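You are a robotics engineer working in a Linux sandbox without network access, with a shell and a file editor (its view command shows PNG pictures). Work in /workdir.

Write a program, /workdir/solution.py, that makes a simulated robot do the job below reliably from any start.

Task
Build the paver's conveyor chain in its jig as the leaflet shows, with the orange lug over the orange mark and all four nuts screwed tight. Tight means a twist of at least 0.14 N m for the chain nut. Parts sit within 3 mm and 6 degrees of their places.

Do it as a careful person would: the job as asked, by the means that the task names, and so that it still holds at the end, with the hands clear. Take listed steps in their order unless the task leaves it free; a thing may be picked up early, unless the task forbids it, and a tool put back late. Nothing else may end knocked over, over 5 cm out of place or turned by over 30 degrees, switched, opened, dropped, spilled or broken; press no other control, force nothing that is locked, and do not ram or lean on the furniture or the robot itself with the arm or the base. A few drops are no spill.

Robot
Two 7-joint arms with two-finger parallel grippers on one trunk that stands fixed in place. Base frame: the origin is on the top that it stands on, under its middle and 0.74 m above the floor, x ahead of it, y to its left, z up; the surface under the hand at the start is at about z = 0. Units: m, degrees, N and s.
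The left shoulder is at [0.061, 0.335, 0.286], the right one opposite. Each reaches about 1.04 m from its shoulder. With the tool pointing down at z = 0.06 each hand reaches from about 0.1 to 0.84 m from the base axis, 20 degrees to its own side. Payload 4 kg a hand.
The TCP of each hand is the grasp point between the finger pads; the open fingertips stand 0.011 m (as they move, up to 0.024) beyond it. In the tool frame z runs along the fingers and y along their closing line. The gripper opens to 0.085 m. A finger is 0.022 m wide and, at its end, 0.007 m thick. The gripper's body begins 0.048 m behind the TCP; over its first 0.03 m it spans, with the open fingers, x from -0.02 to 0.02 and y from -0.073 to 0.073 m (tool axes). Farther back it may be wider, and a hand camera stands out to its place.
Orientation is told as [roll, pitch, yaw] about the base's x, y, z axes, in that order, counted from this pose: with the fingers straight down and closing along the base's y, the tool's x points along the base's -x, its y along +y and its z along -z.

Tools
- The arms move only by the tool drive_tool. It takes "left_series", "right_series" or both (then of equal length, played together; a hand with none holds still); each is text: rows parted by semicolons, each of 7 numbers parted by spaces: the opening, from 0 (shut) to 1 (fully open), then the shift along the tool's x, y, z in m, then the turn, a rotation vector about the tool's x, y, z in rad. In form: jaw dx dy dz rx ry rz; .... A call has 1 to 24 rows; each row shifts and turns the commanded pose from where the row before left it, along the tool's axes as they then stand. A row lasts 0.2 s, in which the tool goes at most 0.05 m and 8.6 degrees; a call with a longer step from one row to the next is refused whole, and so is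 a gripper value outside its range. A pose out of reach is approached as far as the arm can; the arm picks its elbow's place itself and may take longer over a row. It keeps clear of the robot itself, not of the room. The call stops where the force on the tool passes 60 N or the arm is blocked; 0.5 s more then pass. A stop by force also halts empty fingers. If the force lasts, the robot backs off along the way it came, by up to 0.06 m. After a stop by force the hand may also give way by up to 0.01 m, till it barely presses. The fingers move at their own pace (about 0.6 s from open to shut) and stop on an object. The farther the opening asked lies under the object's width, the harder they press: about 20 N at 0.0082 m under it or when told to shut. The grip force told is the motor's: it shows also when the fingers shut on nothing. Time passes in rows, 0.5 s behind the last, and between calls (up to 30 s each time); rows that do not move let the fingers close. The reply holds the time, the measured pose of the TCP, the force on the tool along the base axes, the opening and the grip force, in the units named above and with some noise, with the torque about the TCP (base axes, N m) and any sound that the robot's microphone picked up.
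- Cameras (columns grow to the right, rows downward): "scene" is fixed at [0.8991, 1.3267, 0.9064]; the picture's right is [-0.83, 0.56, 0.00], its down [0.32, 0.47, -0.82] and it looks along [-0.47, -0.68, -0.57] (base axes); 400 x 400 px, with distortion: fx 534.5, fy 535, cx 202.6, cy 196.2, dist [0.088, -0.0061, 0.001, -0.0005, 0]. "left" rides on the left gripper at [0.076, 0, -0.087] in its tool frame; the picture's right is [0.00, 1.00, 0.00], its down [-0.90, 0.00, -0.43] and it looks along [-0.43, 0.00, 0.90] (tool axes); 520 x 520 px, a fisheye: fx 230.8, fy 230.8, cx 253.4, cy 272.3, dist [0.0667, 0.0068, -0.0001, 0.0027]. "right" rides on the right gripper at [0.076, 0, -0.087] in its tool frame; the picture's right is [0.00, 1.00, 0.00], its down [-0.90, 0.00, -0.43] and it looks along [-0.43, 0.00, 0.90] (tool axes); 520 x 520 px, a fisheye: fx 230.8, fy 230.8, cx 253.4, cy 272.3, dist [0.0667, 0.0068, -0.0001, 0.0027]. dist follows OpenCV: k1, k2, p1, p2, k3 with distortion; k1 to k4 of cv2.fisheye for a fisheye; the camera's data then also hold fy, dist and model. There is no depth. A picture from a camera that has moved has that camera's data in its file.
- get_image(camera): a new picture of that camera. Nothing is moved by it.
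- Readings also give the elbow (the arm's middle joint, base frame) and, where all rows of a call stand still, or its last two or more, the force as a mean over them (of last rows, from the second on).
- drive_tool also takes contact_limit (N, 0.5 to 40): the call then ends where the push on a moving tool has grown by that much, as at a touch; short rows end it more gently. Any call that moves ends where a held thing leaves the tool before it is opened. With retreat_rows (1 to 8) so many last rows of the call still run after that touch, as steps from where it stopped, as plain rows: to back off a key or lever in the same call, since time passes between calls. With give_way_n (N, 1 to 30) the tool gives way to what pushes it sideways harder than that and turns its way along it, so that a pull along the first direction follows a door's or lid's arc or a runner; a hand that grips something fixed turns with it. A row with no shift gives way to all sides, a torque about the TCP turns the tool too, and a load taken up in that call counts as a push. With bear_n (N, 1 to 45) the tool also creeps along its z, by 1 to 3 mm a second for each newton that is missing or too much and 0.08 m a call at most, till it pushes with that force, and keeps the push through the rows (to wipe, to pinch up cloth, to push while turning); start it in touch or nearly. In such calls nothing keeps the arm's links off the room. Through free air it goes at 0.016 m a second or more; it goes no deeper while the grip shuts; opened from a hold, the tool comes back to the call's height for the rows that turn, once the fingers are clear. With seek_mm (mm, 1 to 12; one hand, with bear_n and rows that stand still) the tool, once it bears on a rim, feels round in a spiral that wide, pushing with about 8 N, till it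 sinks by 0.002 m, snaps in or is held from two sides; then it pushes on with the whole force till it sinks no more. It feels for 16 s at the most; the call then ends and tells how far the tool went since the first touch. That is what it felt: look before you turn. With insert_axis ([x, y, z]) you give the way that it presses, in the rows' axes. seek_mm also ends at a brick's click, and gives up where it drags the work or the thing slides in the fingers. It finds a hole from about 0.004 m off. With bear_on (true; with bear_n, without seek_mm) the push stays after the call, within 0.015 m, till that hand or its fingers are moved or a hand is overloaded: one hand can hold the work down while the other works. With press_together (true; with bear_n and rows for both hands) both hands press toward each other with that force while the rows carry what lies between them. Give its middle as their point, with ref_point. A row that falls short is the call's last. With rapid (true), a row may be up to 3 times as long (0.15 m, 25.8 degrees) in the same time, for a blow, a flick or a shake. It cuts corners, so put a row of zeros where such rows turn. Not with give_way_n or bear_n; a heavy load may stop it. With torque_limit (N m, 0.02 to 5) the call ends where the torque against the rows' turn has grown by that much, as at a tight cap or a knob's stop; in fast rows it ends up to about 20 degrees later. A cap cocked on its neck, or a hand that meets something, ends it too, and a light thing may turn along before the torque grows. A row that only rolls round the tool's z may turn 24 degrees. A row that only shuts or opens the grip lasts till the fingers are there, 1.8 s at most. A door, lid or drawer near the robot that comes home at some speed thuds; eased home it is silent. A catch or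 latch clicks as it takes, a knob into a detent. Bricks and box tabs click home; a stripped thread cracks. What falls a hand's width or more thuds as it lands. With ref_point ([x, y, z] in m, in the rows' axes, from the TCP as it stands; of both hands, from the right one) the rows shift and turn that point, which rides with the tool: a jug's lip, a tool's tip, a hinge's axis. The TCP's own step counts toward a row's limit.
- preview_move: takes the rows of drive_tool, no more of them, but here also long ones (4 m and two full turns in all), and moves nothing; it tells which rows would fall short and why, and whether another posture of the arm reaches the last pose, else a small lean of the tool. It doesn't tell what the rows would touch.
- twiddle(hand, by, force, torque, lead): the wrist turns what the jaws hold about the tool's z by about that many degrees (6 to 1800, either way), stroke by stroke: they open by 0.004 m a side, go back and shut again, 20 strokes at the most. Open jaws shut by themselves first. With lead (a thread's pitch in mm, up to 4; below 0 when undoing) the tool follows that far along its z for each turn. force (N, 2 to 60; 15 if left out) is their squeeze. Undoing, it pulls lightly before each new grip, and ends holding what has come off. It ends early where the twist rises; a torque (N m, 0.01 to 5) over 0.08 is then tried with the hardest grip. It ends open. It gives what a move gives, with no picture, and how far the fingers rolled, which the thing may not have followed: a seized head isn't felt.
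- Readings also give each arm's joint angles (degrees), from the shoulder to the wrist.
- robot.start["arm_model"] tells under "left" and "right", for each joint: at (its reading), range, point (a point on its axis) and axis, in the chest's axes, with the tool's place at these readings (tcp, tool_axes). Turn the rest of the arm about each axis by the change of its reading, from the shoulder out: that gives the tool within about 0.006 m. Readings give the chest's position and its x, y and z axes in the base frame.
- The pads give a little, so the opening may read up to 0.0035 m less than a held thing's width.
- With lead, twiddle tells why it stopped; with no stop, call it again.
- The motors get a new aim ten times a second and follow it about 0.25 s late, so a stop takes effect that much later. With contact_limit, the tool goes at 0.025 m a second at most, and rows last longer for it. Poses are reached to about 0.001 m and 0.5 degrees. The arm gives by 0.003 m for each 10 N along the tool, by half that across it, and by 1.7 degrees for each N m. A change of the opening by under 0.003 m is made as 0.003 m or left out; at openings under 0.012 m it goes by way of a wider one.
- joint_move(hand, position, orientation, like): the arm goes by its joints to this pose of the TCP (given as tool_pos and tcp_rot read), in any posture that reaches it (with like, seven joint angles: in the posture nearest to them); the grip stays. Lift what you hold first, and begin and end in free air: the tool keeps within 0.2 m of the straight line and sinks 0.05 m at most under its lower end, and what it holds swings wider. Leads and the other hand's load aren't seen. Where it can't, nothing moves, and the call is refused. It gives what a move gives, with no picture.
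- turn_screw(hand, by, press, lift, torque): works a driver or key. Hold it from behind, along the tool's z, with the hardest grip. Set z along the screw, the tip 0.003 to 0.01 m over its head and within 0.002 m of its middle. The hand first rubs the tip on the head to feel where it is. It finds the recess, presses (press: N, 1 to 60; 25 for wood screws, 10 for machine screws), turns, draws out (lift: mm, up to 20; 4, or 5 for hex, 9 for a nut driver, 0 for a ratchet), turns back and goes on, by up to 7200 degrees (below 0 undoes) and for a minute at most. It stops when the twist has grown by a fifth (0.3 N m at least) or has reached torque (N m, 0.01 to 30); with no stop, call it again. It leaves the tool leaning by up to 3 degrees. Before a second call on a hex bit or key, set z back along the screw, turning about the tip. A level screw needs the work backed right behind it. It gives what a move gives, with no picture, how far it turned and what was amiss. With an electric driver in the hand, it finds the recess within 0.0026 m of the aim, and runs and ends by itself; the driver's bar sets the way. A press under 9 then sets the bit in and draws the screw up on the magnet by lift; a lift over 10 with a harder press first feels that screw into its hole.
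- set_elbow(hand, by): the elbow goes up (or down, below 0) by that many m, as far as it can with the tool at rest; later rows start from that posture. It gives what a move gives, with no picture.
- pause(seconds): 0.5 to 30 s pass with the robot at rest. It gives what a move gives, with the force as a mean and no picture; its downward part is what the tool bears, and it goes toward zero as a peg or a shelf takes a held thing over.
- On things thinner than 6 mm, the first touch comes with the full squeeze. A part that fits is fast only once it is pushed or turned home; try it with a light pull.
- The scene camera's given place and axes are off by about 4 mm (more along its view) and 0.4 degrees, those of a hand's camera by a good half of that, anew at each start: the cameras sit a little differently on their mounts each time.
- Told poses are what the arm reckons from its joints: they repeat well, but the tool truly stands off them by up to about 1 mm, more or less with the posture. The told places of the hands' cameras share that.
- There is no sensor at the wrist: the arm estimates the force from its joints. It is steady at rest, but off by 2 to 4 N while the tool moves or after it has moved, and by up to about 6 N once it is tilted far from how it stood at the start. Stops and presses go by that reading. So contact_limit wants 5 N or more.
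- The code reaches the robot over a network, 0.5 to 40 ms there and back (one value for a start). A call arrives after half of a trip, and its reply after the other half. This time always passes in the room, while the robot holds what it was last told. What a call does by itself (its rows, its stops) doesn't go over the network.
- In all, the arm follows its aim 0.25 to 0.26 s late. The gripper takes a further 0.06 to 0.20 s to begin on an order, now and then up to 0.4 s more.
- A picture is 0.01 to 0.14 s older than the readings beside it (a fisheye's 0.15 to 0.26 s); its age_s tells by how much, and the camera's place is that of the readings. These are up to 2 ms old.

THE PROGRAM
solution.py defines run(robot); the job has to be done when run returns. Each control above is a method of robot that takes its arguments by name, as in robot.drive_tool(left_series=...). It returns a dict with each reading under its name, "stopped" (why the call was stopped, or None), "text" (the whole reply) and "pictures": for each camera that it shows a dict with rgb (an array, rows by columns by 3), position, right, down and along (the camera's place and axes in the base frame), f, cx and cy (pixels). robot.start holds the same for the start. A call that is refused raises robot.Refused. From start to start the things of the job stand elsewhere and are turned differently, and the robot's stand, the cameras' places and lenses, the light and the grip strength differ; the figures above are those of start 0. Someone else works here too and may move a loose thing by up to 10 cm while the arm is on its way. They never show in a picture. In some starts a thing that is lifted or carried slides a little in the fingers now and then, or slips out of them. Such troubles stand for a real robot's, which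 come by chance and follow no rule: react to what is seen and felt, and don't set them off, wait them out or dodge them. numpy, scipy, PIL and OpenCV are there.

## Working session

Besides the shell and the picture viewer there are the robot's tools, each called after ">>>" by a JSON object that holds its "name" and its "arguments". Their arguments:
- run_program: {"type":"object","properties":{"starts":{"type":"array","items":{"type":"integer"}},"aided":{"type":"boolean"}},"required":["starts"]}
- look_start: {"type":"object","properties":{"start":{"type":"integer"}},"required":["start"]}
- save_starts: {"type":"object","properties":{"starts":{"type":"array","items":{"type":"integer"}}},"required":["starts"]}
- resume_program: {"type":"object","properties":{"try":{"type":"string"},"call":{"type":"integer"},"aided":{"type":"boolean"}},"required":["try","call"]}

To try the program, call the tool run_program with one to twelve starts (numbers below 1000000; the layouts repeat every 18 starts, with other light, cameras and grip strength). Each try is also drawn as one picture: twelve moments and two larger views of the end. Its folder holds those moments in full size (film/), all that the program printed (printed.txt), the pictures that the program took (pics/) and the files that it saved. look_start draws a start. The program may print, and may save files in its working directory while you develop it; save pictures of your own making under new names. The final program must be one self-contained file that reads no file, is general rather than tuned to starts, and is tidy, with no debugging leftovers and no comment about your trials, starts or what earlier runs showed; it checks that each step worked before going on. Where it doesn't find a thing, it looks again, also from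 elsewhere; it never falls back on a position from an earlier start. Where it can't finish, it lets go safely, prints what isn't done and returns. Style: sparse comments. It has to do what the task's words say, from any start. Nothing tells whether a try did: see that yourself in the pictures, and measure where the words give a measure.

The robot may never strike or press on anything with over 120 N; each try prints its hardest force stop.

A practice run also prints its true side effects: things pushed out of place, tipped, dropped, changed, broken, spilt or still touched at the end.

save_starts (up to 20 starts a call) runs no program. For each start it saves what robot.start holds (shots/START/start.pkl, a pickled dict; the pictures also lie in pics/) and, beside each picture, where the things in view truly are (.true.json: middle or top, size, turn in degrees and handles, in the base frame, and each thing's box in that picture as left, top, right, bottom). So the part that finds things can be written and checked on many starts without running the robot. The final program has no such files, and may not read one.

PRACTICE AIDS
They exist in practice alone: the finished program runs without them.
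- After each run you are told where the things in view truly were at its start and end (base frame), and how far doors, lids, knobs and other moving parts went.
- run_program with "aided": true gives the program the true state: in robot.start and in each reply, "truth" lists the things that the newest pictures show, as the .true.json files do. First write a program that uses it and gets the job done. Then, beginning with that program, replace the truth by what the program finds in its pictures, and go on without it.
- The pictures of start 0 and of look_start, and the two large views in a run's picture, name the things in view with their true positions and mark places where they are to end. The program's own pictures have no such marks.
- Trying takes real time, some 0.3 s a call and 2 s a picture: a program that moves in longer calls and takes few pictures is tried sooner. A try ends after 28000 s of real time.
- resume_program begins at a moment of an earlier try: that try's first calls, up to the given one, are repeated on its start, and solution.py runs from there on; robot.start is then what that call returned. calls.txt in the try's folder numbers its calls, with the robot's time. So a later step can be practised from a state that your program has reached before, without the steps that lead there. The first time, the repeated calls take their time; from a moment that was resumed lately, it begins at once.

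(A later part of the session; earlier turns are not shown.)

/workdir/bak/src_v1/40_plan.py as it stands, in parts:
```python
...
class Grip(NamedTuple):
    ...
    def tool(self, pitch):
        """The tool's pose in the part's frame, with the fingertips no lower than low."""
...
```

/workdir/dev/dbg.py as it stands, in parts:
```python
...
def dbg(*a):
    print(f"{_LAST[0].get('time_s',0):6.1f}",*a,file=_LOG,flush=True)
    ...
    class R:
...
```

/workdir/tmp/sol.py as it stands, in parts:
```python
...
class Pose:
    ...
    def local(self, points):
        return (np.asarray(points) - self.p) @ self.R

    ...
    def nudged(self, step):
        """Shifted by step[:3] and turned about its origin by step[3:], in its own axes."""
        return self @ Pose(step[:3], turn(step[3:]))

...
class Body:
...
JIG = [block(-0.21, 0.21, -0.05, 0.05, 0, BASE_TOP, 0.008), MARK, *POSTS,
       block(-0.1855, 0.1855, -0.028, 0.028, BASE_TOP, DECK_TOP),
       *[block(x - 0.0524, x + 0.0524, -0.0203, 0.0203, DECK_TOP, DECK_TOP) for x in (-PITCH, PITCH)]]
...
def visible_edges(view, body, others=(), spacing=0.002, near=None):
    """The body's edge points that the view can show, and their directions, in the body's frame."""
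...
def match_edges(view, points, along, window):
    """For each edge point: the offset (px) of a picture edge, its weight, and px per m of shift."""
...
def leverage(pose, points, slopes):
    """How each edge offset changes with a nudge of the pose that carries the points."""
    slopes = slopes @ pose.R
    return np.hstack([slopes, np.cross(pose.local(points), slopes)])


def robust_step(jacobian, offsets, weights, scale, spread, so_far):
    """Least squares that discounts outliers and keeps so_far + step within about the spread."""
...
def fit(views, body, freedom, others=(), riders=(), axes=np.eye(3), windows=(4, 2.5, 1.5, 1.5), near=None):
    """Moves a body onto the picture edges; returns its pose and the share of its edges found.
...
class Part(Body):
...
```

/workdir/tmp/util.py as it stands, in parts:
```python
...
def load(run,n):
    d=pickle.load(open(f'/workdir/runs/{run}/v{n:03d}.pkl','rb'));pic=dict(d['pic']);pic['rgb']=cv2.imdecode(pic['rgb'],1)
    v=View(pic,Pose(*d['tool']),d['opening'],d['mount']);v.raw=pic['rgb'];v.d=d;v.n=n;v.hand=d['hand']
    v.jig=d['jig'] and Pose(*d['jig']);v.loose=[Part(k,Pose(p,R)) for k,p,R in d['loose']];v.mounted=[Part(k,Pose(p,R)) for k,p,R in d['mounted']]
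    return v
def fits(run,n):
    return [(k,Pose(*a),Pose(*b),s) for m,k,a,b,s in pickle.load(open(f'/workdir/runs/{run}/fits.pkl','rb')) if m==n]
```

```bash
cd /workdir/runs && grep calib 014_*/dbg.txt | cut -c9-; awk '/STEP 0 /{p=1} /look 29/{p=0} p' 014_start42/dbg.txt | awk '/look/{c=0} /fit/{c++; if(lastkind==$3 && c>1 && c<=17 && held==1) next} {if($2=="fit"&&c==1)lastkind=$3; if($2=="look")held=($(NF-2)<80 && $(NF-2)!=50.3)?1:0; print}' | cut -c1-150 | grep -v "drive\|jaws" | head -90
```

```text
t36/dbg.txt:  25.9 calib 4 [-0.38  0.51  0.76 -0.13 -1.97  2.69] [349.44 216.26  -0.  ] 44.79 0.74
t36/dbg.txt:  58.5 calib 4 [ 0.85 -0.46 -3.77  1.35 -0.31  2.05] [349.1  217.16  -0.  ] 44.81 0.88
t37/dbg.txt:  24.2 calib 4 [ 0.13 -0.89 -4.15  3.24 -3.25  0.63] [350.45 215.62  -0.  ] 44.83 0.81
t37/dbg.txt:  55.0 calib 4 [ 1.76  0.99 -5.07 -0.37 -2.29  0.9 ] [350.98 215.42  -0.  ] 44.85 0.87
t38/dbg.txt:  24.0 calib 4 [-0.44  1.9  -2.16  1.14 -2.86 -2.5 ] [350.39 215.98  -0.  ] 45.02 0.85
t38/dbg.txt:  55.4 calib 4 [-0.02  1.47 -2.12 -1.35  0.98 -2.89] [351.01 216.27  -0.  ] 45.04 0.81
t39/dbg.txt:  25.7 calib 4 [-2.06  0.15  2.32 -1.01 -6.68  4.22] [351.12 215.46   0.  ] 44.78 0.81
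t39/dbg.txt:  59.6 calib 4 [ 1.5   0.86 -1.52 -5.02 -1.29  6.73] [348.47 216.12  -0.  ] 44.87 0.84
t40/dbg.txt:  24.5 calib 4 [ 2.28 -0.09 -1.74 -1.83 -2.25  1.88] [350.2  216.35  -0.  ] 44.79 0.78
t40/dbg.txt:  57.3 calib 4 [ 0.39  0.21 -1.99 -3.61  0.16  2.46] [349.73 216.63   0.  ] 44.83 0.88
t41/dbg.txt:  24.2 calib 4 [0.86 0.21 0.96 0.54 4.89 0.14] [350.02 215.8    0.  ] 44.78 0.84
t41/dbg.txt:  57.0 calib 4 [ 0.14  0.32 -2.78  2.78  5.56  2.43] [350.  216.8   0. ] 44.89 0.81
t42/dbg.txt:  24.2 calib 4 [-0.3   1.01 -0.09 -3.94  2.75 -3.62] [349.   215.74  -0.  ] 45.24 0.79
t42/dbg.txt:  56.7 calib 4 [-0.29  0.1  -2.77 -0.62 -3.39 12.33] [350.21 213.95   0.  ] 44.66 0.81
t43/dbg.txt:  23.0 calib 4 [ 1.92 -0.55  0.45  2.9  -5.79  1.21] [350.03 216.56   0.  ] 44.74 0.73
t43/dbg.txt:  58.0 calib 4 [ 1.64  0.57  2.2  -5.08 -0.24  3.24] [351.5  216.32   0.  ] 44.89 0.83
t44/dbg.txt:  23.4 calib 4 [ 2.14 -0.15  1.34  1.19 -3.92  2.58] [349.95 215.64   0.  ] 44.89 0.83
t44/dbg.txt:  55.5 calib 4 [ 1.85 -0.4  -2.03 -2.79 -4.46  0.49] [348.23 215.79   0.  ] 44.87 0.75
  84.1 STEP 0 pin link 1 0.01 call 79
  84.1  plan left [471.44 484.86   0.  ] tilt 0 cost 0.6 pitch 0 pinch 0 
 100.9   look 19 left [470.9 485.2 100.4] w 85.2 call 83
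 100.9      fit pin link [471.44 484.86   0.  ] [-0.06 -0.44 -0.  ] [-0.    0.   -0.52] 0.91
 100.9      fit pin link [572.69 545.36   0.  ] [ 0.73  0.56 -0.  ] [0.   0.   0.25] 0.85
 110.3   look 20 left [343.3 269.6 133. ] w 75.7 call 90
 110.3      fit pin link [342.67 270.24  90.6 ] [-0.79 -2.21 -0.93] [0.09 0.09 0.24] 0.88
 110.3    held [-0.79 -1.32 -1.35] [-0.01  0.09  0.23]
 110.3      fit jig [350.21 213.95   0.  ] [-0.25 -0.23 -0.15] [0.   0.   0.04] 0.77
 119.1   look 21 left [395.3 260.2 100.7] w 85.2 call 96
 119.1      fit jig [350.19 213.62  -0.15] [-0.17  0.39  0.12] [ 0.    0.   -0.04] 0.79
 119.1      fit pin link [395.32 258.76   9.97] [ 0.28 -0.85 -0.  ] [-0.    0.   -0.35] 0.73
 119.1      fit pin link [396.12 258.35   9.97] [-0.19 -0.46 -0.59] [-0.7   0.42  0.29] 0.70
 119.1 STEP 1 pin link -1 0.01 call 96
 119.1  plan left [573.43 545.9   -0.  ] tilt 0 cost 0.6 pitch 0 pinch 0 
 123.9   look 22 left [573.  546.  101.4] w 85.2 call 100
 123.9      fit pin link [573.43 545.9   -0.  ] [ 0.64 -0.93 -0.  ] [-0.    0.   -0.04] 0.87
 123.9      fit nut [617.95 477.9    0.  ] [ 0.53 -0.55 -0.  ] [ 0.    0.   -0.22] 0.67
 134.8   look 23 left [251.7 179.9 133.2] w 75.7 call 107
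 134.8      fit pin link [251.62 179.98  90.  ] [-0.54 -1.85 -1.11] [ 0.58 -0.04 -0.11] 0.84
 134.8    held [-0.53 -1.97 -2.33] [ 0.48 -0.04  0.05]
 134.8      fit jig [349.8  213.77  -0.03] [ 0.76 -1.08 -0.17] [-0.    0.    0.02] 0.79
 143.6   look 24 left [304.5 170.4 100. ] w 85.2 call 113
 143.6      fit jig [351.1  213.54  -0.2 ] [ 0.04  0.36 -0.02] [0. 0. 0.] 0.74
 143.6      fit pin link [305.37 168.82   9.78] [-0.52 -2.49 -0.  ] [-0.   -0.    0.28] 0.62
 143.6      fit pin link [306.74 166.68   9.78] [-0.4  -1.4   2.19] [ 0.38 -0.24  1.12] 0.54
 143.6 STEP 2 bushed link 0 0.016 call 113
 143.6  plan left [340.19 419.86   0.  ] tilt 0 cost 0.8 pitch 0 pinch 0 
 148.2   look 25 left [341.1 419.2 111.1] w 50.3 call 117
 148.2      fit bushed link [340.19 419.86   0.  ] [-0.37  0.24  0.  ] [ 0.    0.   -0.82] 0.85
 148.2      fit nut [365.74 337.86   0.  ] [-1.11 -1.25  0.  ] [0.   0.   2.43] 0.90
 148.2      fit nut [287.13 528.1    0.  ] [ 0.55 -0.46 -0.  ] [ 0.  -0.   0.2] 0.81
 158.3   look 26 left [342.5 159.8 114.7] w 36.0 call 124
 158.3      fit bushed link [342.25 159.79  89.7 ] [0.26 1.32 0.58] [-0.1  -0.21 -0.27] 0.76
 158.3    held [0.62 1.32 0.09] [ 0.1  -0.51 -0.45]
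 158.3      fit jig [350.87 213.82  -0.22] [ 0.23  0.38 -0.04] [-0.    0.   -0.05] 0.72
 158.3      fit pin link [397.11 258.8    9.74] [-0.02  0.27 -0.  ] [-0.   -0.    0.05] 0.79
 158.3      fit pin link [306.6  167.15   9.74] [-0.04 -0.01  0.  ] [ 0.   -0.   -0.02] 0.27
 165.0   look 27 left [341.8 159.8 114.5] w 36.0 call 131
 165.0      fit bushed link [342.41 158.66  90.08] [ 0.45  0.06 -0.15] [-0.12 -3.05  0.3 ] 0.41
 165.0    held [1.56 1.23 0.41] [  0.08 -12.19  -0.05]
 165.0      fit jig [350.77 214.25  -0.26] [-0.48 -0.17  0.16] [ 0.   -0.    0.01] 0.69
 165.0      fit pin link [396.67 258.53   9.9 ] [-0.32  0.19 -0.  ] [-0.   -0.    0.08] 0.76
 165.0      fit pin link [306.38 166.68   9.9 ] [-0.02 -0.05 -0.  ] [ 0.    0.   -0.05] 0.35
 171.8   look 28 left [339.  157.2 115.9] w 36.0 call 138
 171.8      fit bushed link [342.31 158.97  92.03] [ 0.97  0.59 -0.08] [-0.13 -3.62  0.47] 0.57
 171.8    held [2.43 1.64 1.39] [ -0.03 -23.71  -0.09]
 171.8      fit jig [350.55 213.79  -0.1 ] [-0.43 -0.02 -0.28] [ 0.   -0.   -0.05] 0.66
 171.8      fit pin link [396.06 258.09   9.62] [-0.2   0.11 -0.  ] [-0.   -0.    0.09] 0.75
 171.8      fit pin link [306.07 166.35   9.62] [ 0.02  0.02 -0.  ] [ 0.    0.   -0.04] 0.35
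 171.8   TROUBLE in mount : the bushed link can't be fitted as it is held
 178.2  PUT DOWN nut [149.4  341.76   0.  ]
 178.2  HUNT bushed link [339.4 156.9  45.7]
```

```bash
cd /workdir/tmp && cat > cal1.py <<'EOF'
from util import *
import sys,re,glob
def sights(run):
    out=[];n=None
    for l in open(f'/workdir/runs/{run}/dbg.txt'):
        if '  look' in l:n=int(l.split()[2])
        if '   held' in l:out.append(n)
    return out
def calviews(run):
    out={};ns=[]
    for l in open(f'/workdir/runs/{run}/dbg.txt'):
        if '  look' in l:ns.append(int(l.split()[2]));h=l.split()[3]
        if 'calib' in l:out[h]=ns[-int(l.split()[2]):]
    return out
def cal(views,pose,tilt):
    mount,moved=np.zeros(6),np.zeros(6)
    spread=[0.01]*3+[0.02]*3+[.05,.05,1e-7,tilt,tilt,.1]
    for window in (10,8,5,3,2,1.5,1.5,1.5):
        found=[]
        for view in views:
            view.camera=view.told.nudged(mount)
            points,along=visible_edges(view,Body(JIG,pose),spacing=0.004)
            offsets,weights,slopes=match_edges(view,pose(points),along@pose.R.T,window)
            found.append((np.hstack([-leverage(view.camera,pose(points),slopes),leverage(pose,pose(points),slopes)]),offsets,weights))
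        J,o,w=(np.concatenate(c) for c in zip(*found))
        step=robust_step(J,o,w,.5*window,spread,np.append(mount,moved))
        mount,moved,pose=mount+step[:6],moved+step[6:],pose.nudged(step[6:])
    return mount,pose,np.mean(w*(abs(o)<1)),np.sqrt(np.average(np.minimum(o**2,1),weights=w))
if __name__=='__main__':
  for run in sorted(glob.glob('/workdir/runs/014_*')):
    run=run.split('/')[-1];ns=calviews(run)['left'];V=[load(run,n) for n in ns]
    S=[(load(run,n),fits(run,n)[0]) for n in sights(run)[:22]];S=[s for s in S if s[0].hand=='left' and s[1][0] in('roller','inner bar','bushed link') and s[1][3]>.6][:8]
    for tilt in (1e-7,.02):
        m,p,s,r=cal(V,V[0].jig,tilt);ys=[]
        for v,f in S:
            v.camera=v.told.nudged(m);q,_=fit([v],Part(f[0],f[2]),(.003,.003,.003,.005,.02,.02),axes=v.tool.heading);ys.append(v.tool.local(q.p)-v.tool.local(f[1].p)*(1,0,1))
        print(run,m*1e3,p.p*1e3,'tilt',p.R[:2,2]*1e3,'%.2f %.2f'%(s,r),'held',np.mean(ys,0)*1e3,np.std(ys,0)*1e3)
EOF
OMP_NUM_THREADS=1 python cal1.py
```

```text
014_start36 [ 0.88 -0.47 -3.76  1.36 -0.43  2.23] [349.1  217.15  -0.  ] tilt [0. 0.] 0.88 0.41 held [ 1.64 -1.11 -0.63] [0.65 0.15 0.34]
014_start36 [ 0.89 -0.44 -3.75  1.42 -0.48  2.13] [349.09 217.18   0.  ] tilt [ 2.14 -1.82] 0.88 0.41 held [ 1.62 -1.11 -0.62] [0.65 0.15 0.34]
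014_start37 [ 1.8   1.01 -5.06 -0.29 -2.46  1.  ] [350.98 215.42  -0.  ] tilt [-0. -0.] 0.87 0.41 held [-0.58  1.07 -0.47] [0.34 0.69 0.43]
014_start37 [ 1.78  1.04 -5.06 -0.2  -2.39  0.84] [350.95 215.39   0.  ] tilt [-0.88 -0.27] 0.88 0.41 held [-0.59  1.06 -0.49] [0.33 0.69 0.42]
014_start38 [ 0.03  1.45 -2.13 -1.45  0.79 -2.71] [351.01 216.27  -0.  ] tilt [-0.  0.] 0.82 0.44 held [ 0.3   0.41 -0.19] [1.11 0.2  0.5 ]
014_start38 [-0.02  1.45 -2.13 -1.53  1.02 -2.91] [351.04 216.28   0.  ] tilt [-1.28  2.  ] 0.82 0.44 held [ 0.29  0.39 -0.2 ] [1.11 0.2  0.5 ]
014_start39 [ 1.53  0.84 -1.51 -5.09 -1.42  6.91] [348.47 216.12  -0.  ] tilt [-0.  0.] 0.83 0.45 held [ 0.15 -0.57 -0.56] [0.6  0.76 0.14]
014_start39 [ 1.48  0.84 -1.51 -5.11 -1.21  6.79] [348.48 216.1    0.  ] tilt [-1.7   1.76] 0.83 0.45 held [ 0.14 -0.6  -0.56] [0.6  0.76 0.14]
014_start40 [ 0.43  0.22 -1.98 -3.57  0.    2.61] [349.72 216.63   0.  ] tilt [0. 0.] 0.87 0.42 held [ 0.99 -0.93 -0.67] [0.29 0.15 0.34]
014_start40 [ 0.47  0.13 -1.97 -3.89 -0.14  2.84] [349.75 216.65   0.  ] tilt [0.2  0.89] 0.88 0.42 held [ 1.02 -0.91 -0.64] [0.29 0.15 0.33]
014_start41 [ 0.19  0.3  -2.79  2.7   5.38  2.65] [350.01 216.8    0.  ] tilt [-0.  0.] 0.81 0.46 held [ 0.64 -0.84 -0.36] [0.48 0.24 0.28]
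014_start41 [ 0.16  0.29 -2.79  2.69  5.47  2.67] [350.01 216.79   0.  ] tilt [-1.01  1.15] 0.81 0.46 held [ 0.65 -0.85 -0.37] [0.49 0.24 0.28]
014_start42 [-0.28  0.13 -2.76 -0.49 -3.4  12.35] [350.21 213.95  -0.  ] tilt [0. 0.] 0.81 0.46 held [ 0.1   0.99 -0.52] [0.95 0.88 0.3 ]
014_start42 [-0.09 -0.12 -2.73 -1.3  -4.23 13.07] [350.27 214.01   0.  ] tilt [1.87 0.66] 0.80 0.46 held [ 0.23  1.07 -0.45] [0.97 0.88 0.3 ]
014_start43 [ 1.68  0.56  2.21 -5.06 -0.39  3.48] [351.49 216.32   0.  ] tilt [0. 0.] 0.83 0.43 held [-0.05  0.75 -0.73] [1.04 0.69 0.37]
014_start43 [ 1.73  0.5   2.19 -5.3  -0.58  3.62] [351.51 216.34   0.  ] tilt [ 1.13 -0.76] 0.83 0.43 held [-0.02  0.75 -0.73] [1.04 0.69 0.37]
014_start44 [ 1.86 -0.39 -2.03 -2.83 -4.46  0.42] [348.23 215.79   0.  ] tilt [0. 0.] 0.75 0.49 held [-0.85 -0.65 -0.29] [1.38 0.57 0.27]
014_start44 [ 1.9  -0.42 -2.04 -2.89 -4.64  0.65] [348.25 215.81  -0.  ] tilt [0.34 0.11] 0.75 0.49 held [-0.83 -0.64 -0.29] [1.38 0.57 0.27]
```

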